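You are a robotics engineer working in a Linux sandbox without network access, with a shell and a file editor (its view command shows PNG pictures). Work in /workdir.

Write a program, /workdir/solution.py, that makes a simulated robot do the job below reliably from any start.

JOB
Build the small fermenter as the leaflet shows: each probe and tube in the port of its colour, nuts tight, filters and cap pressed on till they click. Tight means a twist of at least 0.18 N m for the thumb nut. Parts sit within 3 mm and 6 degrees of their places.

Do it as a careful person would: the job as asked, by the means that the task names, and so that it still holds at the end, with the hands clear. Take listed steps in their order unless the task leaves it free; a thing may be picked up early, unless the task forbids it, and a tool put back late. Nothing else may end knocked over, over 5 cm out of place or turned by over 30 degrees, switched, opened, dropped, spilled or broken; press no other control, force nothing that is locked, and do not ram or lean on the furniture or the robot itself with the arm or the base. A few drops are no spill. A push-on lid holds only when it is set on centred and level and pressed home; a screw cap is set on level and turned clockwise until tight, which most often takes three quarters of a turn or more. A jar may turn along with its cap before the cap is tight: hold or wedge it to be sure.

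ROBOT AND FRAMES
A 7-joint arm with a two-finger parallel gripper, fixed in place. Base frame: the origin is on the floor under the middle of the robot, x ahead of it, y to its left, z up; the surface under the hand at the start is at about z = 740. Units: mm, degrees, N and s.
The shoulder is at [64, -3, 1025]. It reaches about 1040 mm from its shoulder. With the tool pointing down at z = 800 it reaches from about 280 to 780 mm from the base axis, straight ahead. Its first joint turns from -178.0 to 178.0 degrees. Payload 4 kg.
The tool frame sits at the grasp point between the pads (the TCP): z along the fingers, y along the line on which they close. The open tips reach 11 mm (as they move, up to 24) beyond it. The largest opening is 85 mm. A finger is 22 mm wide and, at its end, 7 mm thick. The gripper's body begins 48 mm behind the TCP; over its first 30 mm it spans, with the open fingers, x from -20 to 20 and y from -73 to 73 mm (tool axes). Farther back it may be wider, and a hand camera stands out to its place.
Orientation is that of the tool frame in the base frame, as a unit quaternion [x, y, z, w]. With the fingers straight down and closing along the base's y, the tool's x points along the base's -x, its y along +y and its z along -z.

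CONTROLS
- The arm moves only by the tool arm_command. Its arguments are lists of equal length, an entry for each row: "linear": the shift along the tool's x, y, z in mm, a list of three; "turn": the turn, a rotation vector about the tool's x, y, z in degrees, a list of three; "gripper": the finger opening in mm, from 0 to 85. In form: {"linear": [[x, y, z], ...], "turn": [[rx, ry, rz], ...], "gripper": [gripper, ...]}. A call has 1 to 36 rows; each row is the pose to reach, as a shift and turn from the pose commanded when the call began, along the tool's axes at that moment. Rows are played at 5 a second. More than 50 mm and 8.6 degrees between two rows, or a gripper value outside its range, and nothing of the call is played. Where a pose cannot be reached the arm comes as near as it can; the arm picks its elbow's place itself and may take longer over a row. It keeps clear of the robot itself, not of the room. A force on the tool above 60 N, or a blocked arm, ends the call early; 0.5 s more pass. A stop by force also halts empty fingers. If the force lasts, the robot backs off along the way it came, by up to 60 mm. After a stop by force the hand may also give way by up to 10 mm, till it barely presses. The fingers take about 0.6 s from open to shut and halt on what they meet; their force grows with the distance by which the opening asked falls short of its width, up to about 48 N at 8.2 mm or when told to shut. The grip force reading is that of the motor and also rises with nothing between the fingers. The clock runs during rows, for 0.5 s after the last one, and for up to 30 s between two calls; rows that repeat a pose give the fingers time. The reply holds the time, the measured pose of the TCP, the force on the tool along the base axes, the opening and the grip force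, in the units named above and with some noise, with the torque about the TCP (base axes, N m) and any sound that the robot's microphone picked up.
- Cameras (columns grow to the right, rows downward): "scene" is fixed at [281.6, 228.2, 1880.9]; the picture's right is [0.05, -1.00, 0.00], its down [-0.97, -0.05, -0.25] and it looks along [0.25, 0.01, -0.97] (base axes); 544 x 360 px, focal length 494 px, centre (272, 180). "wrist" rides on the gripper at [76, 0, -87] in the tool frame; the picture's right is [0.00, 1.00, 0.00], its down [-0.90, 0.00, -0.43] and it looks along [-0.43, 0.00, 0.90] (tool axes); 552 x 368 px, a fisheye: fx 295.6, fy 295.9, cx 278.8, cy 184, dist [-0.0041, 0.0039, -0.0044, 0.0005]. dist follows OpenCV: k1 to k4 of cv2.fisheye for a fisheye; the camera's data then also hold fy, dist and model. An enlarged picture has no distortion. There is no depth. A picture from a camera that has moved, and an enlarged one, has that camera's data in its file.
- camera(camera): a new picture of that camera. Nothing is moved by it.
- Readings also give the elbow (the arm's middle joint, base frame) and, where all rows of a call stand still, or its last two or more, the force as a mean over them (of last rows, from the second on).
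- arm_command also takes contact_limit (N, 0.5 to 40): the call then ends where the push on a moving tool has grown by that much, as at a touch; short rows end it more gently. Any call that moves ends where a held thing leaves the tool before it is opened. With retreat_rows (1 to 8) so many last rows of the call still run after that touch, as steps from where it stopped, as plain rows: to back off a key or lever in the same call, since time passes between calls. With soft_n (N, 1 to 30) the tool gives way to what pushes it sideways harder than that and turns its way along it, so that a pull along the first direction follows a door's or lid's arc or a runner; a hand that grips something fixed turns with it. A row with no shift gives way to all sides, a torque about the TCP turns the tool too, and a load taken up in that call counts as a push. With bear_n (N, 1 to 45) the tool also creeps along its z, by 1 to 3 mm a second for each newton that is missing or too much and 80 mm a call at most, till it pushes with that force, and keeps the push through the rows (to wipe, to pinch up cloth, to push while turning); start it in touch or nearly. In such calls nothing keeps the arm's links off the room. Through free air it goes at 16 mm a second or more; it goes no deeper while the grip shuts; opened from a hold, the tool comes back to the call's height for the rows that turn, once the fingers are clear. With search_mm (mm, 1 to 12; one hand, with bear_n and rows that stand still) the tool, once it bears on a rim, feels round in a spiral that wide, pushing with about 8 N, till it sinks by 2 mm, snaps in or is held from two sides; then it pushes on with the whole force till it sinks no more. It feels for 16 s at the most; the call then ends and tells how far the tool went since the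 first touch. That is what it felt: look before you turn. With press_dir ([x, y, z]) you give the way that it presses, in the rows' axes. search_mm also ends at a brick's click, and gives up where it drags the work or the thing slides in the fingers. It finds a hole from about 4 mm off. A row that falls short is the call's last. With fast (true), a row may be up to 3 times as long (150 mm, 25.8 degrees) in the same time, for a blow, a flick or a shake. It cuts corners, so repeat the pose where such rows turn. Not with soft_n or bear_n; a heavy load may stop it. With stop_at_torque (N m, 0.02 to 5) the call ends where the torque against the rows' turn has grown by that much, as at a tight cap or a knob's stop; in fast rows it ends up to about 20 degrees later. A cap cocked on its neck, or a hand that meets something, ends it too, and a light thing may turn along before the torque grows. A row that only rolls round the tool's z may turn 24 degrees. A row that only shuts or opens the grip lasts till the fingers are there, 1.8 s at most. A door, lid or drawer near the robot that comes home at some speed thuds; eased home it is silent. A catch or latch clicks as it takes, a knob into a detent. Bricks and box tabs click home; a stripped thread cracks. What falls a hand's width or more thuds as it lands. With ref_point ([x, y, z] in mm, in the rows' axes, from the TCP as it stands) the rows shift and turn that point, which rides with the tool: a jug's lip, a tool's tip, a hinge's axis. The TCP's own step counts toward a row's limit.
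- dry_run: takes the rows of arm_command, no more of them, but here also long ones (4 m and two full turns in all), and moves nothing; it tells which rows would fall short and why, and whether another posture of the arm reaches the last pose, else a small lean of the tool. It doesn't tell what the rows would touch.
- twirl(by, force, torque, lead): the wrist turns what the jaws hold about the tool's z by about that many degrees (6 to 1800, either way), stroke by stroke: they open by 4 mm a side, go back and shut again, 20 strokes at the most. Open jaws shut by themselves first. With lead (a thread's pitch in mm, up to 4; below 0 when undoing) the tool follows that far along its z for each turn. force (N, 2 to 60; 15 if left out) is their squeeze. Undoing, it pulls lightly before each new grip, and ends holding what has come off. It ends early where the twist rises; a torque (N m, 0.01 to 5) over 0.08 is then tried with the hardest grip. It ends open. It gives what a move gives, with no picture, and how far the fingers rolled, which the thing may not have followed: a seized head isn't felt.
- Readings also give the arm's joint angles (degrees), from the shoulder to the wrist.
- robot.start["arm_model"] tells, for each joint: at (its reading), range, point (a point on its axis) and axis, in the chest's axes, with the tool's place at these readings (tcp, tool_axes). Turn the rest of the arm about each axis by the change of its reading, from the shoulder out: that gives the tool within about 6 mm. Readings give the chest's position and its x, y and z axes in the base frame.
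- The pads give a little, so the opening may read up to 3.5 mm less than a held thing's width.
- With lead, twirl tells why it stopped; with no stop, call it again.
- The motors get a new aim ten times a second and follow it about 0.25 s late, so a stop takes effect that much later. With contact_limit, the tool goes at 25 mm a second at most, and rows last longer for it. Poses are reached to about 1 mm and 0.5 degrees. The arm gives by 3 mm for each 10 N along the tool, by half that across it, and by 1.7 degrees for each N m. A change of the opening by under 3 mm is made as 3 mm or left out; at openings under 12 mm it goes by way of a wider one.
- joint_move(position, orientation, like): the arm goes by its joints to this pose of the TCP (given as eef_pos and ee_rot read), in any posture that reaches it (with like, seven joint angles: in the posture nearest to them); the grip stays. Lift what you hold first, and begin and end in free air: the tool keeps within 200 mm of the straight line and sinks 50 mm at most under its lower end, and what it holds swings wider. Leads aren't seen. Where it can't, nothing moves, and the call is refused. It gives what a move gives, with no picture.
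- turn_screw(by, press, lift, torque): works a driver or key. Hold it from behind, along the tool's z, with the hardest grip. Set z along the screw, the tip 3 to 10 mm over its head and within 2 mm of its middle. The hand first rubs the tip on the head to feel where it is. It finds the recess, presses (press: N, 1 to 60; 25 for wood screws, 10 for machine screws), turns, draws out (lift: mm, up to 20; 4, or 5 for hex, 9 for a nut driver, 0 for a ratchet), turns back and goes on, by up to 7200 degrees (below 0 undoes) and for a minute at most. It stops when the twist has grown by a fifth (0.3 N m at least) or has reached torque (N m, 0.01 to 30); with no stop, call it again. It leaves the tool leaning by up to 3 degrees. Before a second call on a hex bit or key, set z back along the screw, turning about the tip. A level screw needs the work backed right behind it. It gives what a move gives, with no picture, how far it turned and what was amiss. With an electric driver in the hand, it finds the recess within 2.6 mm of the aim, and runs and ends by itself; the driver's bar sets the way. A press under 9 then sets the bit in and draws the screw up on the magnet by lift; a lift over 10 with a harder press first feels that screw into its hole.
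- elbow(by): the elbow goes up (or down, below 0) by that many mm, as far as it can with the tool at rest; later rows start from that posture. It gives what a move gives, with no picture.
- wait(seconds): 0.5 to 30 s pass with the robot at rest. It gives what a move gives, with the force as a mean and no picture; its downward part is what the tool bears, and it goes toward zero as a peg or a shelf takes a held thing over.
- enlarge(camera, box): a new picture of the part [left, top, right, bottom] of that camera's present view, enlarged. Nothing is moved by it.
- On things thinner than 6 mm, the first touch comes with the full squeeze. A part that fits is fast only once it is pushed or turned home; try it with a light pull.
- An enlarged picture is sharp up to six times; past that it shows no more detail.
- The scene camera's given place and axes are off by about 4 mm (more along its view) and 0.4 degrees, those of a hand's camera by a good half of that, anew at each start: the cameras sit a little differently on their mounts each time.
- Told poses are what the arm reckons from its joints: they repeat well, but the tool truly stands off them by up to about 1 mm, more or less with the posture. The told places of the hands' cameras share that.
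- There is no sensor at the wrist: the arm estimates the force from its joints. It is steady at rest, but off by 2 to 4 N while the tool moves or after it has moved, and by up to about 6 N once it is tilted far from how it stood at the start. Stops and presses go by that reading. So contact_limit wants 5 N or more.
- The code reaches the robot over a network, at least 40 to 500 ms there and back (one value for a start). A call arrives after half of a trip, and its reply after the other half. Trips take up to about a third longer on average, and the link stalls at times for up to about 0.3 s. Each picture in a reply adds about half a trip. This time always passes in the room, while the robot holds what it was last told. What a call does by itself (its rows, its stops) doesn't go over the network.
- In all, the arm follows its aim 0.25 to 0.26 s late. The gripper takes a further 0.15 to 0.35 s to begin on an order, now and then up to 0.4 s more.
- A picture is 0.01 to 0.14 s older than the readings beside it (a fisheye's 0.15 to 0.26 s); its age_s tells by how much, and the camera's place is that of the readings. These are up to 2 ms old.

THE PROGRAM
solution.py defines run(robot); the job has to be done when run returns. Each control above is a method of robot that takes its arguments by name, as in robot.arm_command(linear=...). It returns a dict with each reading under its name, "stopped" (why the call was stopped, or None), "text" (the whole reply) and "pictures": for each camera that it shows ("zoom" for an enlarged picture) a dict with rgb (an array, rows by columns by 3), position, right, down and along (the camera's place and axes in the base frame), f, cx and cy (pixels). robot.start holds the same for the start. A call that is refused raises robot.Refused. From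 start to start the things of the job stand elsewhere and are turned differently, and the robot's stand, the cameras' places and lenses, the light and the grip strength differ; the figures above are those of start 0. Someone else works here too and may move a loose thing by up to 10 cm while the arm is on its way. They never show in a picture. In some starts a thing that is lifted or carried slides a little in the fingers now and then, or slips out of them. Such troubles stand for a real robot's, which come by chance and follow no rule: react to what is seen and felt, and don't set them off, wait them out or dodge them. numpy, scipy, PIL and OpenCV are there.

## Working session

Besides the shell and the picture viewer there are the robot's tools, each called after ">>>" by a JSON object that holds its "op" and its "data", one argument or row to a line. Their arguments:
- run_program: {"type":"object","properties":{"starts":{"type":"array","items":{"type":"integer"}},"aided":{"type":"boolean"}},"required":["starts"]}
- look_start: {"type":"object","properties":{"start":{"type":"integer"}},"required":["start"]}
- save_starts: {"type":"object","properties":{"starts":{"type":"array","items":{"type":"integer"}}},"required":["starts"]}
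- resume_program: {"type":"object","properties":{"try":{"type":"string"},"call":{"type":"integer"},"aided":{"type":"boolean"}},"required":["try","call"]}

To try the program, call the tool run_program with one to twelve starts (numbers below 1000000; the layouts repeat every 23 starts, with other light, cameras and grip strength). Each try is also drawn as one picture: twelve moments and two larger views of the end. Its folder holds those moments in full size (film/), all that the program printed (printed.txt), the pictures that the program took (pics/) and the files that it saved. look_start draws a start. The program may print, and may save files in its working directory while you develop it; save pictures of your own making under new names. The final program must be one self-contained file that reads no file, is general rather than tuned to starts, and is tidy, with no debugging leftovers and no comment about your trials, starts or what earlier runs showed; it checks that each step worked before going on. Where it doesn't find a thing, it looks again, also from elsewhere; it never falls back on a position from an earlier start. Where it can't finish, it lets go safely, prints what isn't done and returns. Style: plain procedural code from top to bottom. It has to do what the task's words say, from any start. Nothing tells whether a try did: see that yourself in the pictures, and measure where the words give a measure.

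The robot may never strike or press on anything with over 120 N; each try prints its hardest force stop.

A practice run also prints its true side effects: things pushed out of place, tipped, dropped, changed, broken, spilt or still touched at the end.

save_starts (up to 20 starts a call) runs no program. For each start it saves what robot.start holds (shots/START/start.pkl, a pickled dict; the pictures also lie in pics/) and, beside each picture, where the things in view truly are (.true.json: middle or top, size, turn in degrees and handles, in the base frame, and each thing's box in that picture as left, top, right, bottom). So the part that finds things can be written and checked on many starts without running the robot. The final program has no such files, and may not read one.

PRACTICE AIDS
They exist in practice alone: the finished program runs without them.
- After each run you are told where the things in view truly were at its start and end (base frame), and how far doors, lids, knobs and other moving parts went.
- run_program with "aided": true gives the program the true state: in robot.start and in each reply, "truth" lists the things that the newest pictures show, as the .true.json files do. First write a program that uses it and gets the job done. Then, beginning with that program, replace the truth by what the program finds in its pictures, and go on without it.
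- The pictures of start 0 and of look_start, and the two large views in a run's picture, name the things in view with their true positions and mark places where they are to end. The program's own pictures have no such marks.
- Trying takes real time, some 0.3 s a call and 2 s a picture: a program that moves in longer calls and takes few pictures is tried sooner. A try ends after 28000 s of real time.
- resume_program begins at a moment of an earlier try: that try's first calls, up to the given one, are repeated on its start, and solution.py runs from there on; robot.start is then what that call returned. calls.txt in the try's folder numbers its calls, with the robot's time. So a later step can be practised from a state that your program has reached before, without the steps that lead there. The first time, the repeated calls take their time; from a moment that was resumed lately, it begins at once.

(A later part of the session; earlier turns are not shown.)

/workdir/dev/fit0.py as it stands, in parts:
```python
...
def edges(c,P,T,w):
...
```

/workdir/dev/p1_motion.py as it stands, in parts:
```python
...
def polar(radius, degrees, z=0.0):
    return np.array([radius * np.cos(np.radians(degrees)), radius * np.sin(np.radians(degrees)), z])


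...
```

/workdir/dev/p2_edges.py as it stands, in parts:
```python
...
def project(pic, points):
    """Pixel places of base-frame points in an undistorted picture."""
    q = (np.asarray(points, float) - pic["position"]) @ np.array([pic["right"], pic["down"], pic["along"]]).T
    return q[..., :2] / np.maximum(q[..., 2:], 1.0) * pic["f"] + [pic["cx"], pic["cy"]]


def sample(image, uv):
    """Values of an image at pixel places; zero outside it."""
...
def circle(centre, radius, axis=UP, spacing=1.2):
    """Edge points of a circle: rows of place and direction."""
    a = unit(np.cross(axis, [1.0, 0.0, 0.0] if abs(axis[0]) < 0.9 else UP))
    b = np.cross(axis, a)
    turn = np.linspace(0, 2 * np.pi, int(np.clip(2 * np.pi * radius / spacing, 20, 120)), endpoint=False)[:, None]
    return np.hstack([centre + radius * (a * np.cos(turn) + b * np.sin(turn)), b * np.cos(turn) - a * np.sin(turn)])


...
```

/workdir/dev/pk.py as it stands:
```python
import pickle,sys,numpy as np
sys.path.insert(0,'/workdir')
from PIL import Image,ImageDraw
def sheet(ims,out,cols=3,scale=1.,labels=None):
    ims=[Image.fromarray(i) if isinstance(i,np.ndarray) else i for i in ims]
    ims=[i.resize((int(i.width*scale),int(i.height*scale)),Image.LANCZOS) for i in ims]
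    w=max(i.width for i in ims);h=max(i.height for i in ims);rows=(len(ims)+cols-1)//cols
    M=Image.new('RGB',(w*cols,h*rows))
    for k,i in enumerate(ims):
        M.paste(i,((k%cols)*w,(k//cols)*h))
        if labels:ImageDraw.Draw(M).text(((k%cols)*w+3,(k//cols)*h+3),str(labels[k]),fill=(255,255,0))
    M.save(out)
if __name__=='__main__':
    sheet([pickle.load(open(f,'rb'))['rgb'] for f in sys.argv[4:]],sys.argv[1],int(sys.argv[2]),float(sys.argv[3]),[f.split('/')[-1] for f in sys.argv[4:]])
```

>>> {"op": "run_program", "data": {
  "starts": [1,2,3,4,5,7,11,13,16,19],
  "aided": true
}}

```text
start 1: the program ran to its end; ended at 39 s after 27 calls; force stops 0; side effects: none; picture: runs/011_start1/film.png
truly, at the start (base frame, mm): fermenter vessel middle [593.0, 179.0, 808.0], turned 99.0 degrees; stirrer shaft middle [690.0, -128.0, 812.0], turned -95.0 degrees; impeller middle [432.0, 305.0, 749.0], turned -60.0 degrees; impeller middle [423.0, 150.0, 749.0], turned 142.0 degrees; spacer sleeve middle [459.0, 36.0, 750.0], turned 81.0 degrees; gasket ring middle [483.0, -87.0, 754.0], turned -91.0 degrees; head plate middle [652.0, 420.0, 756.0], turned -85.0 degrees; air sparger middle [745.0, -61.0, 811.0], turned -95.0 degrees; harvest tube middle [694.0, -80.0, 803.0], turned -95.0 degrees; acidity probe middle [740.0, -108.0, 801.0], turned -95.0 degrees; oxygen probe middle [736.0, -156.0, 801.0], turned -95.0 degrees; temperature probe middle [732.0, -204.0, 801.0], turned -95.0 degrees; exhaust condenser middle [686.0, -176.0, 793.0], turned -95.0 degrees; stirrer motor middle [735.0, 239.0, 776.0], turned -3.0 degrees; thumb nut middle [326.0, 176.0, 747.0], turned 179.0 degrees; thumb nut middle [361.0, 351.0, 747.0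], turned 109.0 degrees
truly, at the end (base frame, mm): fermenter vessel middle [593.0, 179.0, 808.0], turned 99.0 degrees; stirrer shaft middle [690.0, -128.0, 812.0], turned -95.0 degrees; impeller middle [432.0, 305.0, 749.0], turned -60.0 degrees; impeller middle [423.0, 150.0, 749.0], turned 142.0 degrees; spacer sleeve middle [459.0, 36.0, 750.0], turned 81.0 degrees; gasket ring middle [483.0, -87.0, 754.0], turned -91.0 degrees; head plate middle [652.0, 420.0, 756.0], turned -85.0 degrees; air sparger middle [745.0, -61.0, 811.0], turned -95.0 degrees; harvest tube middle [694.0, -80.0, 803.0], turned -95.0 degrees; acidity probe middle [740.0, -108.0, 801.0], turned -95.0 degrees; oxygen probe middle [736.0, -156.0, 801.0], turned -95.0 degrees; temperature probe middle [732.0, -204.0, 801.0], turned -95.0 degrees; exhaust condenser middle [686.0, -176.0, 793.0], turned -95.0 degrees; stirrer motor middle [735.0, 239.0, 776.0], turned -3.0 degrees; thumb nut middle [326.0, 176.0, 747.0], turned 179.0 degrees; thumb nut middle [361.0, 351.0, 747.0], turned 109.0 degrees
[ 204.  744. -352.  740.] [ 0.02  0.13 -0.14]

start 2: the program ran to its end; ended at 42 s after 27 calls; force stops 0; side effects: none; picture: runs/011_start2/film.png
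truly, at the start (base frame, mm): fermenter vessel middle [674.0, 175.0, 808.0], turned -97.0 degrees; stirrer shaft middle [727.0, -78.0, 812.0], turned -94.0 degrees; impeller middle [513.0, 336.0, 749.0], turned -174.0 degrees; impeller middle [420.0, 314.0, 749.0], turned 88.0 degrees; spacer sleeve middle [483.0, -106.0, 750.0], turned -16.0 degrees; gasket ring middle [590.0, -22.0, 754.0], turned -97.0 degrees; head plate middle [678.0, 495.0, 756.0], turned -177.0 degrees; air sparger middle [781.0, -10.0, 811.0], turned -94.0 degrees; harvest tube middle [730.0, -30.0, 803.0], turned -94.0 degrees; acidity probe middle [777.0, -57.0, 801.0], turned -94.0 degrees; oxygen probe middle [774.0, -105.0, 801.0], turned -94.0 degrees; temperature probe middle [770.0, -153.0, 801.0], turned -94.0 degrees; exhaust condenser middle [724.0, -126.0, 793.0], turned -94.0 degrees; stirrer motor middle [328.0, 399.0, 776.0], turned 123.0 degrees; thumb nut middle [453.0, 382.0, 747.0], turned 1.0 degrees; thumb nut middle [477.0, 196.0, 747.0], turned -149.0 degrees
truly, at the end (base frame, mm): fermenter vessel middle [674.0, 175.0, 808.0], turned -97.0 degrees; stirrer shaft middle [727.0, -78.0, 812.0], turned -94.0 degrees; impeller middle [513.0, 336.0, 749.0], turned -174.0 degrees; impeller middle [420.0, 314.0, 749.0], turned 88.0 degrees; spacer sleeve middle [483.0, -106.0, 750.0], turned -16.0 degrees; gasket ring middle [590.0, -22.0, 754.0], turned -97.0 degrees; head plate middle [678.0, 495.0, 756.0], turned -177.0 degrees; air sparger middle [781.0, -10.0, 811.0], turned -94.0 degrees; harvest tube middle [730.0, -30.0, 803.0], turned -94.0 degrees; acidity probe middle [777.0, -57.0, 801.0], turned -94.0 degrees; oxygen probe middle [774.0, -105.0, 801.0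], turned -94.0 degrees; temperature probe middle [770.0, -153.0, 801.0], turned -94.0 degrees; exhaust condenser middle [724.0, -126.0, 793.0], turned -94.0 degrees; stirrer motor middle [328.0, 399.0, 776.0], turned 123.0 degrees; thumb nut middle [453.0, 382.0, 747.0], turned 1.0 degrees; thumb nut middle [477.0, 196.0, 747.0], turned -149.0 degrees
[ 252.  796. -304.  800.] [-0.05  0.15 -0.1 ]

start 3: the program ran to its end; ended at 42 s after 28 calls; force stops 0; side effects: none; picture: runs/011_start3/film.png
truly, at the start (base frame, mm): fermenter vessel middle [631.0, 146.0, 808.0], turned 87.0 degrees; stirrer shaft middle [674.0, -138.0, 812.0], turned -76.0 degrees; impeller middle [484.0, 482.0, 749.0], turned 107.0 degrees; impeller middle [435.0, 212.0, 749.0], turned -8.0 degrees; spacer sleeve middle [530.0, -186.0, 750.0], turned 11.0 degrees; gasket ring middle [469.0, -76.0, 754.0], turned -100.0 degrees; head plate middle [643.0, 391.0, 756.0], turned -72.0 degrees; air sparger middle [705.0, -57.0, 811.0], turned -76.0 degrees; harvest tube middle [663.0, -91.0, 803.0], turned -76.0 degrees; acidity probe middle [715.0, -103.0, 801.0], turned -76.0 degrees; oxygen probe middle [727.0, -149.0, 801.0], turned -76.0 degrees; temperature probe middle [739.0, -196.0, 801.0], turned -76.0 degrees; exhaust condenser middle [686.0, -184.0, 793.0], turned -76.0 degrees; stirrer motor middle [360.0, 490.0, 776.0], turned -38.0 degrees; thumb nut middle [464.0, 574.0, 747.0], turned -121.0 degrees; thumb nut middle [403.0, 133.0, 747.0], turned -105.0 degrees
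truly, at the end (base frame, mm): fermenter vessel middle [631.0, 146.0, 808.0], turned 87.0 degrees; stirrer shaft middle [674.0, -138.0, 812.0], turned -76.0 degrees; impeller middle [484.0, 482.0, 749.0], turned 107.0 degrees; impeller middle [435.0, 212.0, 749.0], turned -8.0 degrees; spacer sleeve middle [530.0, -186.0, 750.0], turned 11.0 degrees; gasket ring middle [469.0, -76.0, 754.0], turned -100.0 degrees; head plate middle [643.0, 391.0, 756.0], turned -72.0 degrees; air sparger middle [705.0, -57.0, 811.0], turned -76.0 degrees; harvest tube middle [663.0, -91.0, 803.0], turned -76.0 degrees; acidity probe middle [715.0, -103.0, 801.0], turned -76.0 degrees; oxygen probe middle [727.0, -149.0, 801.0], turned -76.0 degrees; temperature probe middle [739.0, -196.0, 801.0], turned -76.0 degrees; exhaust condenser middle [686.0, -184.0, 793.0], turned -76.0 degrees; stirrer motor middle [360.0, 490.0, 776.0], turned -38.0 degrees; thumb nut middle [464.0, 574.0, 747.0], turned -121.0 degrees; thumb nut middle [403.0, 133.0, 747.0], turned -105.0 degrees
[ 208.  744. -344.  748.] [-0.    0.13 -0.13]

start 4: the program ran to its end; ended at 55 s after 27 calls; force stops 0; side effects: none; picture: runs/011_start4/film.png
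truly, at the start (base frame, mm): fermenter vessel middle [641.0, 80.0, 808.0], turned -92.0 degrees; stirrer shaft middle [679.0, -172.0, 812.0], turned -89.0 degrees; impeller middle [362.0, 248.0, 749.0], turned 140.0 degrees; impeller middle [383.0, -132.0, 749.0], turned -105.0 degrees; spacer sleeve middle [510.0, 84.0, 750.0], turned 126.0 degrees; gasket ring middle [496.0, -105.0, 754.0], turned -88.0 degrees; head plate middle [612.0, 322.0, 756.0], turned 2.0 degrees; air sparger middle [727.0, -100.0, 811.0], turned -89.0 degrees; harvest tube middle [678.0, -124.0, 803.0], turned -89.0 degrees; acidity probe middle [727.0, -147.0, 801.0], turned -89.0 degrees; oxygen probe middle [728.0, -195.0, 801.0], turned -89.0 degrees; temperature probe middle [729.0, -243.0, 801.0], turned -89.0 degrees; exhaust condenser middle [680.0, -220.0, 793.0], turned -89.0 degrees; stirrer motor middle [542.0, 497.0, 776.0], turned 131.0 degrees; thumb nut middle [309.0, 394.0, 747.0], turned -148.0 degrees; thumb nut middle [641.0, 494.0, 747.0], turned -45.0 degrees
truly, at the end (base frame, mm): fermenter vessel middle [641.0, 80.0, 808.0], turned -92.0 degrees; stirrer shaft middle [679.0, -172.0, 812.0], turned -89.0 degrees; impeller middle [362.0, 248.0, 749.0], turned 140.0 degrees; impeller middle [383.0, -132.0, 749.0], turned -105.0 degrees; spacer sleeve middle [510.0, 84.0, 750.0], turned 126.0 degrees; gasket ring middle [496.0, -105.0, 754.0], turned -88.0 degrees; head plate middle [612.0, 322.0, 756.0], turned 2.0 degrees; air sparger middle [727.0, -100.0, 811.0], turned -89.0 degrees; harvest tube middle [678.0, -124.0, 803.0], turned -89.0 degrees; acidity probe middle [727.0, -147.0, 801.0], turned -89.0 degrees; oxygen probe middle [728.0, -195.0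, 801.0], turned -89.0 degrees; temperature probe middle [729.0, -243.0, 801.0], turned -89.0 degrees; exhaust condenser middle [680.0, -220.0, 793.0], turned -89.0 degrees; stirrer motor middle [542.0, 497.0, 776.0], turned 131.0 degrees; thumb nut middle [309.0, 394.0, 747.0], turned -148.0 degrees; thumb nut middle [641.0, 494.0, 747.0], turned -45.0 degrees
[ 204.  744. -400.  700.] [-0.08  0.15 -0.07]

start 5: the program ran to its end; ended at 38 s after 28 calls; force stops 0; side effects: none; picture: runs/011_start5/film.png
truly, at the start (base frame, mm): fermenter vessel middle [646.0, 224.0, 808.0], turned -79.0 degrees; stirrer shaft middle [691.0, -42.0, 812.0], turned -99.0 degrees; impeller middle [443.0, 158.0, 749.0], turned 52.0 degrees; impeller middle [366.0, 212.0, 749.0], turned 7.0 degrees; spacer sleeve middle [427.0, 319.0, 750.0], turned 97.0 degrees; gasket ring middle [545.0, -67.0, 754.0], turned -57.0 degrees; head plate middle [650.0, 433.0, 756.0], turned -84.0 degrees; air sparger middle [751.0, 20.0, 811.0], turned -99.0 degrees; harvest tube middle [698.0, 5.0, 803.0], turned -99.0 degrees; acidity probe middle [742.0, -26.0, 801.0], turned -99.0 degrees; oxygen probe middle [735.0, -74.0, 801.0], turned -99.0 degrees; temperature probe middle [727.0, -121.0, 801.0], turned -99.0 degrees; exhaust condenser middle [683.0, -90.0, 793.0], turned -99.0 degrees; stirrer motor middle [506.0, 483.0, 776.0], turned 59.0 degrees; thumb nut middle [563.0, 89.0, 747.0], turned -26.0 degrees; thumb nut middle [648.0, 688.0, 747.0], turned 101.0 degrees
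truly, at the end (base frame, mm): fermenter vessel middle [646.0, 224.0, 808.0], turned -79.0 degrees; stirrer shaft middle [691.0, -42.0, 812.0], turned -99.0 degrees; impeller middle [443.0, 158.0, 749.0], turned 52.0 degrees; impeller middle [366.0, 212.0, 749.0], turned 7.0 degrees; spacer sleeve middle [427.0, 319.0, 750.0], turned 97.0 degrees; gasket ring middle [545.0, -67.0, 754.0], turned -57.0 degrees; head plate middle [650.0, 433.0, 756.0], turned -84.0 degrees; air sparger middle [751.0, 20.0, 811.0], turned -99.0 degrees; harvest tube middle [698.0, 5.0, 803.0], turned -99.0 degrees; acidity probe middle [742.0, -26.0, 801.0], turned -99.0 degrees; oxygen probe middle [735.0, -74.0, 801.0], turned -99.0 degrees; temperature probe middle [727.0, -121.0, 801.0], turned -99.0 degrees; exhaust condenser middle [683.0, -90.0, 793.0], turned -99.0 degrees; stirrer motor middle [506.0, 483.0, 776.0], turned 59.0 degrees; thumb nut middle [563.0, 89.0, 747.0], turned -26.0 degrees; thumb nut middle [648.0, 688.0, 747.0], turned 101.0 degrees
[ 204.  744. -300.  800.] [-0.05  0.14 -0.09]

start 7: the program ran to its end; ended at 45 s after 27 calls; force stops 0; side effects: none; picture: runs/011_start7/film.png
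truly, at the start (base frame, mm): fermenter vessel middle [604.0, 235.0, 808.0], turned -81.0 degrees; stirrer shaft middle [673.0, 21.0, 812.0], turned -92.0 degrees; impeller middle [388.0, 227.0, 749.0], turned -90.0 degrees; impeller middle [443.0, -25.0, 749.0], turned 142.0 degrees; spacer sleeve middle [423.0, 403.0, 750.0], turned 116.0 degrees; gasket ring middle [554.0, 14.0, 754.0], turned -90.0 degrees; head plate middle [648.0, 475.0, 756.0], turned -80.0 degrees; air sparger middle [725.0, 90.0, 811.0], turned -92.0 degrees; harvest tube middle [675.0, 69.0, 803.0], turned -92.0 degrees; acidity probe middle [722.0, 43.0, 801.0], turned -92.0 degrees; oxygen probe middle [720.0, -5.0, 801.0], turned -92.0 degrees; temperature probe middle [718.0, -53.0, 801.0], turned -92.0 degrees; exhaust condenser middle [671.0, -27.0, 793.0], turned -92.0 degrees; stirrer motor middle [490.0, 741.0, 776.0], turned -73.0 degrees; thumb nut middle [627.0, 629.0, 747.0], turned 94.0 degrees; thumb nut middle [424.0, 335.0, 747.0], turned -116.0 degrees
truly, at the end (base frame, mm): fermenter vessel middle [604.0, 235.0, 808.0], turned -81.0 degrees; stirrer shaft middle [673.0, 21.0, 812.0], turned -92.0 degrees; impeller middle [388.0, 227.0, 749.0], turned -90.0 degrees; impeller middle [443.0, -25.0, 749.0], turned 142.0 degrees; spacer sleeve middle [423.0, 403.0, 750.0], turned 116.0 degrees; gasket ring middle [554.0, 14.0, 754.0], turned -90.0 degrees; head plate middle [648.0, 475.0, 756.0], turned -80.0 degrees; air sparger middle [725.0, 90.0, 811.0], turned -92.0 degrees; harvest tube middle [675.0, 69.0, 803.0], turned -92.0 degrees; acidity probe middle [722.0, 43.0, 801.0], turned -92.0 degrees; oxygen probe middle [720.0, -5.0, 801.0], turned -92.0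 degrees; temperature probe middle [718.0, -53.0, 801.0], turned -92.0 degrees; exhaust condenser middle [671.0, -27.0, 793.0], turned -92.0 degrees; stirrer motor middle [490.0, 741.0, 776.0], turned -73.0 degrees; thumb nut middle [627.0, 629.0, 747.0], turned 94.0 degrees; thumb nut middle [424.0, 335.0, 747.0], turned -116.0 degrees
[ 208.  748. -248.  852.] [-0.03  0.14 -0.12]

start 11: the program ran to its end; ended at 38 s after 27 calls; force stops 0; side effects: none; picture: runs/011_start11/film.png
truly, at the start (base frame, mm): fermenter vessel middle [714.0, 197.0, 808.0], turned 91.0 degrees; stirrer shaft middle [710.0, -95.0, 812.0], turned -96.0 degrees; impeller middle [633.0, 31.0, 749.0], turned -90.0 degrees; impeller middle [525.0, -148.0, 749.0], turned 89.0 degrees; spacer sleeve middle [560.0, 339.0, 750.0], turned -152.0 degrees; gasket ring middle [515.0, 4.0, 754.0], turned -79.0 degrees; head plate middle [706.0, 403.0, 756.0], turned -98.0 degrees; air sparger middle [767.0, -29.0, 811.0], turned -96.0 degrees; harvest tube middle [715.0, -47.0, 803.0], turned -96.0 degrees; acidity probe middle [760.0, -76.0, 801.0], turned -96.0 degrees; oxygen probe middle [755.0, -124.0, 801.0], turned -96.0 degrees; temperature probe middle [750.0, -171.0, 801.0], turned -96.0 degrees; exhaust condenser middle [705.0, -142.0, 793.0], turned -96.0 degrees; stirrer motor middle [555.0, 610.0, 776.0], turned -44.0 degrees; thumb nut middle [595.0, 263.0, 747.0], turned 9.0 degrees; thumb nut middle [522.0, 490.0, 747.0], turned 116.0 degrees
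truly, at the end (base frame, mm): fermenter vessel middle [714.0, 197.0, 808.0], turned 91.0 degrees; stirrer shaft middle [710.0, -95.0, 812.0], turned -96.0 degrees; impeller middle [633.0, 31.0, 749.0], turned -90.0 degrees; impeller middle [525.0, -148.0, 749.0], turned 89.0 degrees; spacer sleeve middle [560.0, 339.0, 750.0], turned -152.0 degrees; gasket ring middle [515.0, 4.0, 754.0], turned -79.0 degrees; head plate middle [706.0, 403.0, 756.0], turned -98.0 degrees; air sparger middle [767.0, -29.0, 811.0], turned -96.0 degrees; harvest tube middle [715.0, -47.0, 803.0], turned -96.0 degrees; acidity probe middle [760.0, -76.0, 801.0], turned -96.0 degrees; oxygen probe middle [755.0, -124.0, 801.0], turned -96.0 degrees; temperature probe middle [750.0, -171.0, 801.0], turned -96.0 degrees; exhaust condenser middle [705.0, -142.0, 793.0], turned -96.0 degrees; stirrer motor middle [555.0, 610.0, 776.0], turned -44.0 degrees; thumb nut middle [595.0, 263.0, 747.0], turned 9.0 degrees; thumb nut middle [522.0, 490.0, 747.0], turned 116.0 degrees
[ 256.  796. -356.  744.] [-0.05  0.14 -0.08]

start 13: the program ran to its end; ended at 45 s after 27 calls; force stops 0; side effects: none; picture: runs/011_start13/film.png
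truly, at the start (base frame, mm): fermenter vessel middle [656.0, 84.0, 808.0], turned 171.0 degrees; stirrer shaft middle [689.0, -218.0, 812.0], turned -89.0 degrees; impeller middle [470.0, -37.0, 749.0], turned 108.0 degrees; impeller middle [388.0, -125.0, 749.0], turned 58.0 degrees; spacer sleeve middle [512.0, 19.0, 750.0], turned -25.0 degrees; gasket ring middle [517.0, -187.0, 754.0], turned -85.0 degrees; head plate middle [655.0, 290.0, 756.0], turned -98.0 degrees; air sparger middle [737.0, -146.0, 811.0], turned -89.0 degrees; harvest tube middle [688.0, -170.0, 803.0], turned -89.0 degrees; acidity probe middle [736.0, -194.0, 801.0], turned -89.0 degrees; oxygen probe middle [737.0, -242.0, 801.0], turned -89.0 degrees; temperature probe middle [738.0, -290.0, 801.0], turned -89.0 degrees; exhaust condenser middle [690.0, -266.0, 793.0], turned -89.0 degrees; stirrer motor middle [615.0, 573.0, 776.0], turned 62.0 degrees; thumb nut middle [507.0, 187.0, 747.0], turned -26.0 degrees; thumb nut middle [616.0, 481.0, 747.0], turned -21.0 degrees
truly, at the end (base frame, mm): fermenter vessel middle [656.0, 84.0, 808.0], turned 171.0 degrees; stirrer shaft middle [689.0, -218.0, 812.0], turned -89.0 degrees; impeller middle [470.0, -37.0, 749.0], turned 108.0 degrees; impeller middle [388.0, -125.0, 749.0], turned 58.0 degrees; spacer sleeve middle [512.0, 19.0, 750.0], turned -25.0 degrees; gasket ring middle [517.0, -187.0, 754.0], turned -85.0 degrees; head plate middle [655.0, 290.0, 756.0], turned -98.0 degrees; air sparger middle [737.0, -146.0, 811.0], turned -89.0 degrees; harvest tube middle [688.0, -170.0, 803.0], turned -89.0 degrees; acidity probe middle [736.0, -194.0, 801.0], turned -89.0 degrees; oxygen probe middle [737.0, -242.0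, 801.0], turned -89.0 degrees; temperature probe middle [738.0, -290.0, 801.0], turned -89.0 degrees; exhaust condenser middle [690.0, -266.0, 793.0], turned -89.0 degrees; stirrer motor middle [615.0, 573.0, 776.0], turned 62.0 degrees; thumb nut middle [507.0, 187.0, 747.0], turned -26.0 degrees; thumb nut middle [616.0, 481.0, 747.0], turned -21.0 degrees
[ 208.  744. -452.  644.] [-0.04  0.15 -0.11]

start 16: the program ran to its end; ended at 43 s after 27 calls; force stops 0; side effects: none; picture: runs/011_start16/film.png
truly, at the start (base frame, mm): fermenter vessel middle [623.0, 161.0, 808.0], turned -90.0 degrees; stirrer shaft middle [731.0, -46.0, 812.0], turned -97.0 degrees; impeller middle [545.0, 340.0, 749.0], turned -114.0 degrees; impeller middle [408.0, 55.0, 749.0], turned -67.0 degrees; spacer sleeve middle [551.0, 278.0, 750.0], turned -9.0 degrees; gasket ring middle [574.0, -14.0, 754.0], turned -87.0 degrees; head plate middle [694.0, 375.0, 756.0], turned -178.0 degrees; air sparger middle [789.0, 18.0, 811.0], turned -97.0 degrees; harvest tube middle [737.0, 1.0, 803.0], turned -97.0 degrees; acidity probe middle [782.0, -28.0, 801.0], turned -97.0 degrees; oxygen probe middle [776.0, -76.0, 801.0], turned -97.0 degrees; temperature probe middle [770.0, -124.0, 801.0], turned -97.0 degrees; exhaust condenser middle [726.0, -94.0, 793.0], turned -97.0 degrees; stirrer motor middle [756.0, 537.0, 776.0], turned -112.0 degrees; thumb nut middle [607.0, 510.0, 747.0], turned -65.0 degrees; thumb nut middle [488.0, 238.0, 747.0], turned 87.0 degrees
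truly, at the end (base frame, mm): fermenter vessel middle [623.0, 161.0, 808.0], turned -90.0 degrees; stirrer shaft middle [731.0, -46.0, 812.0], turned -97.0 degrees; impeller middle [545.0, 340.0, 749.0], turned -114.0 degrees; impeller middle [408.0, 55.0, 749.0], turned -67.0 degrees; spacer sleeve middle [551.0, 278.0, 750.0], turned -9.0 degrees; gasket ring middle [574.0, -14.0, 754.0], turned -87.0 degrees; head plate middle [694.0, 375.0, 756.0], turned -178.0 degrees; air sparger middle [789.0, 18.0, 811.0], turned -97.0 degrees; harvest tube middle [737.0, 1.0, 803.0], turned -97.0 degrees; acidity probe middle [782.0, -28.0, 801.0], turned -97.0 degrees; oxygen probe middle [776.0, -76.0, 801.0], turned -97.0 degrees; temperature probe middle [770.0, -124.0, 801.0], turned -97.0 degrees; exhaust condenser middle [726.0, -94.0, 793.0], turned -97.0 degrees; stirrer motor middle [756.0, 537.0, 776.0], turned -112.0 degrees; thumb nut middle [607.0, 510.0, 747.0], turned -65.0 degrees; thumb nut middle [488.0, 238.0, 747.0], turned 87.0 degrees
[ 252.  796. -304.  796.] [-0.08  0.15 -0.07]

start 19: the program ran to its end; ended at 37 s after 27 calls; force stops 0; side effects: none; picture: runs/011_start19/film.png
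truly, at the start (base frame, mm): fermenter vessel middle [627.0, 61.0, 808.0], turned -91.0 degrees; stirrer shaft middle [681.0, -175.0, 812.0], turned -82.0 degrees; impeller middle [384.0, 226.0, 749.0], turned -97.0 degrees; impeller middle [468.0, 194.0, 749.0], turned -123.0 degrees; spacer sleeve middle [583.0, 199.0, 750.0], turned 178.0 degrees; gasket ring middle [436.0, -10.0, 754.0], turned -66.0 degrees; head plate middle [639.0, 334.0, 756.0], turned -94.0 degrees; air sparger middle [721.0, -98.0, 811.0], turned -82.0 degrees; harvest tube middle [675.0, -128.0, 803.0], turned -82.0 degrees; acidity probe middle [726.0, -145.0, 801.0], turned -82.0 degrees; oxygen probe middle [732.0, -193.0, 801.0], turned -82.0 degrees; temperature probe middle [739.0, -240.0, 801.0], turned -82.0 degrees; exhaust condenser middle [688.0, -223.0, 793.0], turned -82.0 degrees; stirrer motor middle [592.0, 556.0, 776.0], turned -160.0 degrees; thumb nut middle [467.0, 353.0, 747.0], turned 97.0 degrees; thumb nut middle [511.0, 460.0, 747.0], turned -127.0 degrees
truly, at the end (base frame, mm): fermenter vessel middle [627.0, 61.0, 808.0], turned -91.0 degrees; stirrer shaft middle [681.0, -175.0, 812.0], turned -82.0 degrees; impeller middle [384.0, 226.0, 749.0], turned -97.0 degrees; impeller middle [468.0, 194.0, 749.0], turned -123.0 degrees; spacer sleeve middle [583.0, 199.0, 750.0], turned 178.0 degrees; gasket ring middle [436.0, -10.0, 754.0], turned -66.0 degrees; head plate middle [639.0, 334.0, 756.0], turned -94.0 degrees; air sparger middle [721.0, -98.0, 811.0], turned -82.0 degrees; harvest tube middle [675.0, -128.0, 803.0], turned -82.0 degrees; acidity probe middle [726.0, -145.0, 801.0], turned -82.0 degrees; oxygen probe middle [732.0, -193.0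, 801.0], turned -82.0 degrees; temperature probe middle [739.0, -240.0, 801.0], turned -82.0 degrees; exhaust condenser middle [688.0, -223.0, 793.0], turned -82.0 degrees; stirrer motor middle [592.0, 556.0, 776.0], turned -160.0 degrees; thumb nut middle [467.0, 353.0, 747.0], turned 97.0 degrees; thumb nut middle [511.0, 460.0, 747.0], turned -127.0 degrees
[ 196.  740. -404.  704.] [-0.13  0.15 -0.02]
```

```bash
cd /workdir && mkdir -p data && for d in runs/010_start* runs/011_start*; do n=${d##*start}; cp $d/survey.pkl data/s$n.pkl; done; cat > dev/dl.py <<'E'
import pickle,glob,sys,time
sys.path.insert(0,'/workdir/dev')
from pk import sheet
for f in sorted(glob.glob('/workdir/dev/p[0-9]_*.py')): exec(compile(open(f).read(),f,'exec'))
np.set_printoptions(legacy='1.25',suppress=True,linewidth=200,precision=2)
STARTS=[0,1,2,3,4,5,6,7,11,13,16,19]
def load(n):
    mat,pics,truths,sp=pickle.load(open('/workdir/data/s%d.pkl'%n,'rb'))
    T={}
    for t in truths:
        for x in (t['things'] if isinstance(t,dict) else t or []): T[(x['name'],tuple(x['centre']))]=x
    return mat,pics,list(T.values())
def draw(pic,edges,up=2,im=None,col=(255,0,255)):
    im=cv2.resize(pic['rgb'],None,fx=up,fy=up,interpolation=cv2.INTER_CUBIC) if im is None else im
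    for u in project(pic,edges[:,:3])*up-.5:
        if abs(u).max()<5000:cv2.circle(im,(int(u[0]*8),int(u[1]*8)),6,col,-1,cv2.LINE_AA,3)
    return im
E
cat > dev/m8.py <<'E'
exec(open('/workdir/dev/dl.py').read())
rows=[]
for n in STARTS:
    mat,pics,T=load(n)
    if n==0: print([(t['name'],t['centre']) for t in T][14:], len(T))
    row=[]
    small=[t for t in T if t['foot_top_z'][0]<742 and t['size'][0]<60]
    small.sort(key=lambda t:t['name'])
    print(n,len(T),len(small),end='; ')
    for t in small:
        c=np.array(t['centre']);best=min(pics[1:],key=lambda p:np.linalg.norm(project(p,c)-[276,230]))
        u=project(best,c);row.append(cv2.resize(cv2.getRectSubPix(best['rgb'],(70,70),tuple(u)),(105,105),interpolation=cv2.INTER_CUBIC))
    row+= [row[0]*0]*(11-len(row))
    rows.append(np.hstack(row))
print([t['name'] for t in small])
cv2.imwrite('v/s.png',np.vstack(rows)[...,::-1])
E
python dev/m8.py
```

```text
[('thumb nut', [398.0, 190.0, 747.0]), ('thumb nut', [480.0, 622.0, 747.0])] 16
0 16 6; 1 16 6; 2 16 6; 3 16 6; 4 16 6; 5 16 6; 6 16 6; 7 16 6; 11 16 6; 13 16 6; 16 16 6; 19 16 6; ['impeller', 'impeller', 'spacer sleeve', 'stirrer motor', 'thumb nut', 'thumb nut']
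```

View /workdir/v/s.png

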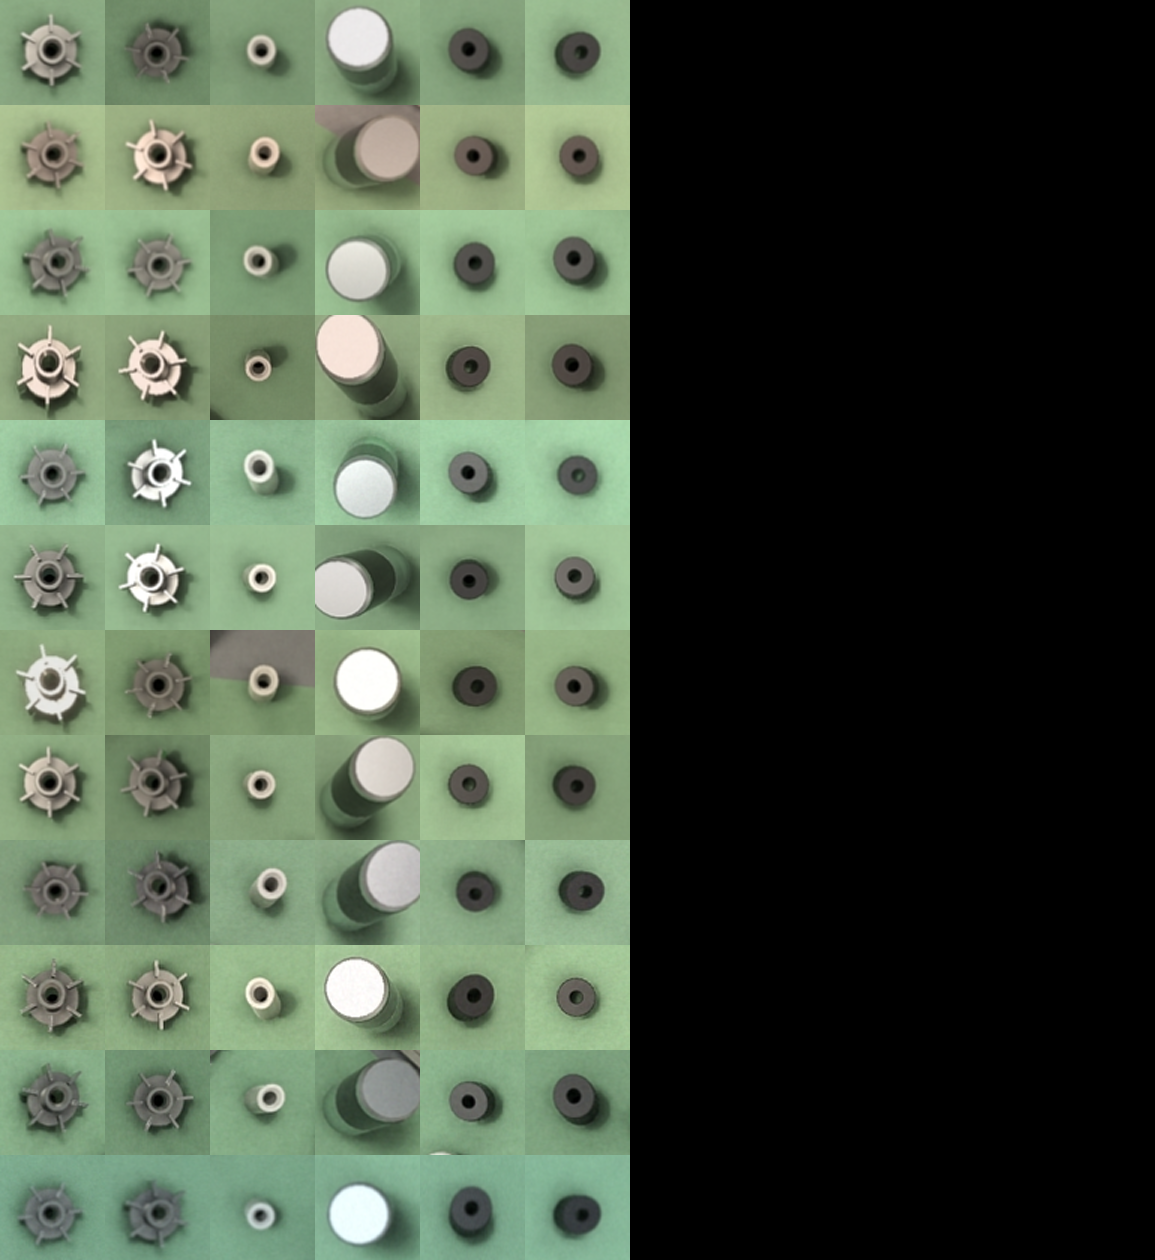

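```bash
cd /workdir && cat > dev/m9.py <<'E'
exec(open('/workdir/dev/dl.py').read())
def plan_view(pic, xs, ys, z):
    grid = np.stack(np.meshgrid(xs, ys, [z], indexing="ij"), -1)[:, :, 0]
    return sample(pic["rgb"].astype(np.float32), project(pic, grid))
P={'thumb nut':(9,14.5),'impeller':(14,9),'spacer sleeve':(7.5,20),'stirrer motor':(10,72),'gasket ring':(60,17),'head plate':(58,10),'fermenter vessel':(9,40),
'air sparger':(7,122+5),'harvest tube':(7,107+5),'acidity probe':(7,111),'oxygen probe':(7,111),'temperature probe':(7,111),'exhaust condenser':(8,92)}
D={}
for n in STARTS:
    mat,pics,T=load(n)
    m=np.median(np.log(plan_view(pics[0],np.arange(350,650,4.),np.arange(0,500,4.),740.)+10).reshape(-1,3),0)
    def nc(rgb):
        l=np.log(rgb+10.)-m+[-.18,0,-.25];return [l.mean(),l[0]-l[1],l[2]-l[1]]
    for p in pics[1:]:
        for t in T:
            if t['name'] not in P: continue
            r,z=P[t['name']];c=np.array([*t['centre'][:2],740+z])
            offs=[(t['name'],c,r)]
            if t['name']=='head plate': offs+=[(k,c+polar(37,t['yaw']-90+60*i,6),10) for i,k in enumerate('red green yellow black purple blue'.split())]
            for k,c,r in offs:
                u=project(p,circle(c,r)[:,:3])
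                if (u>2).all() and (u<[550,430]).all(): D.setdefault(k,[]).append(nc(np.median(sample(p['rgb'],u),0)))
        g=sample(p['rgb'],np.stack(np.meshgrid(np.arange(100,450,10.),np.arange(50,400,10.)),-1)).reshape(-1,3)
        D.setdefault('mat',[]).append(nc(np.median(g,0)))
for k,v in D.items(): print(k.ljust(18),len(v),*np.percentile(v,[3,50,97],axis=0).T)
E
python dev/m9.py
```

```text
impeller           54 [-0.87 -0.11  0.38] [-0.04  0.01  0.04] [-0.13 -0.08 -0.01]
mat                96 [-0.38 -0.14  0.01] [-0.22 -0.17 -0.13] [-0.28 -0.24 -0.21]
spacer sleeve      28 [-0.55  0.09  0.25] [-0.18  0.01  0.04] [-0.26 -0.11 -0.08]
thumb nut          50 [-1.06 -0.68 -0.34] [-0.04  0.02  0.04] [-0.11 -0.07 -0.05]
red                20 [-0.77 -0.54 -0.08] [0.44 0.76 1.09] [-0.12 -0.07 -0.04]
green              19 [-0.7  -0.56 -0.16] [-0.72 -0.44 -0.25] [-0.58 -0.47 -0.32]
black              19 [-1.11 -0.7  -0.24] [0.   0.05 0.08] [-0.19 -0.1  -0.07]
purple             23 [-1.18 -0.39 -0.1 ] [-0.09  0.23  0.4 ] [-0.18  0.28  0.58]
blue               20 [-0.94 -0.41 -0.04] [-0.39 -0.15 -0.06] [-0.04  0.34  0.52]
stirrer motor      21 [-0.1   0.24  0.42] [-0.03  0.01  0.03] [-0.07 -0.04  0.  ]
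fermenter vessel   23 [-1.08  0.15  0.28] [-0.06  0.02  0.05] [-0.16 -0.09 -0.07]
head plate         12 [-0.06  0.03  0.13] [0.11 0.12 0.13] [-0.27 -0.25 -0.24]
yellow             15 [-0.45 -0.25  0.05] [0.06 0.16 0.2 ] [-1.14 -0.77 -0.25]
gasket ring        14 [-0.77 -0.69 -0.59] [0.74 0.78 0.8 ] [-0.27 -0.25 -0.23]
air sparger        17 [-0.81 -0.67 -0.44] [-0.35 -0.3  -0.05] [0.22 0.45 0.53]
harvest tube       24 [-0.72 -0.52 -0.35] [-0.51 -0.34 -0.2 ] [-0.47 -0.36 -0.25]
acidity probe      24 [-0.94 -0.77 -0.44] [0.06 0.72 0.89] [-0.22 -0.06 -0.03]
oxygen probe       14 [-0.73 -0.55 -0.46] [-0.02  0.09  0.18] [-1.01 -0.78 -0.28]
temperature probe  12 [-0.92 -0.79 -0.54] [0.05 0.33 0.36] [0.05 0.49 0.55]
exhaust condenser  16 [-1.23 -1.09 -0.55] [0.   0.04 0.06] [-0.1  -0.07 -0.05]
```

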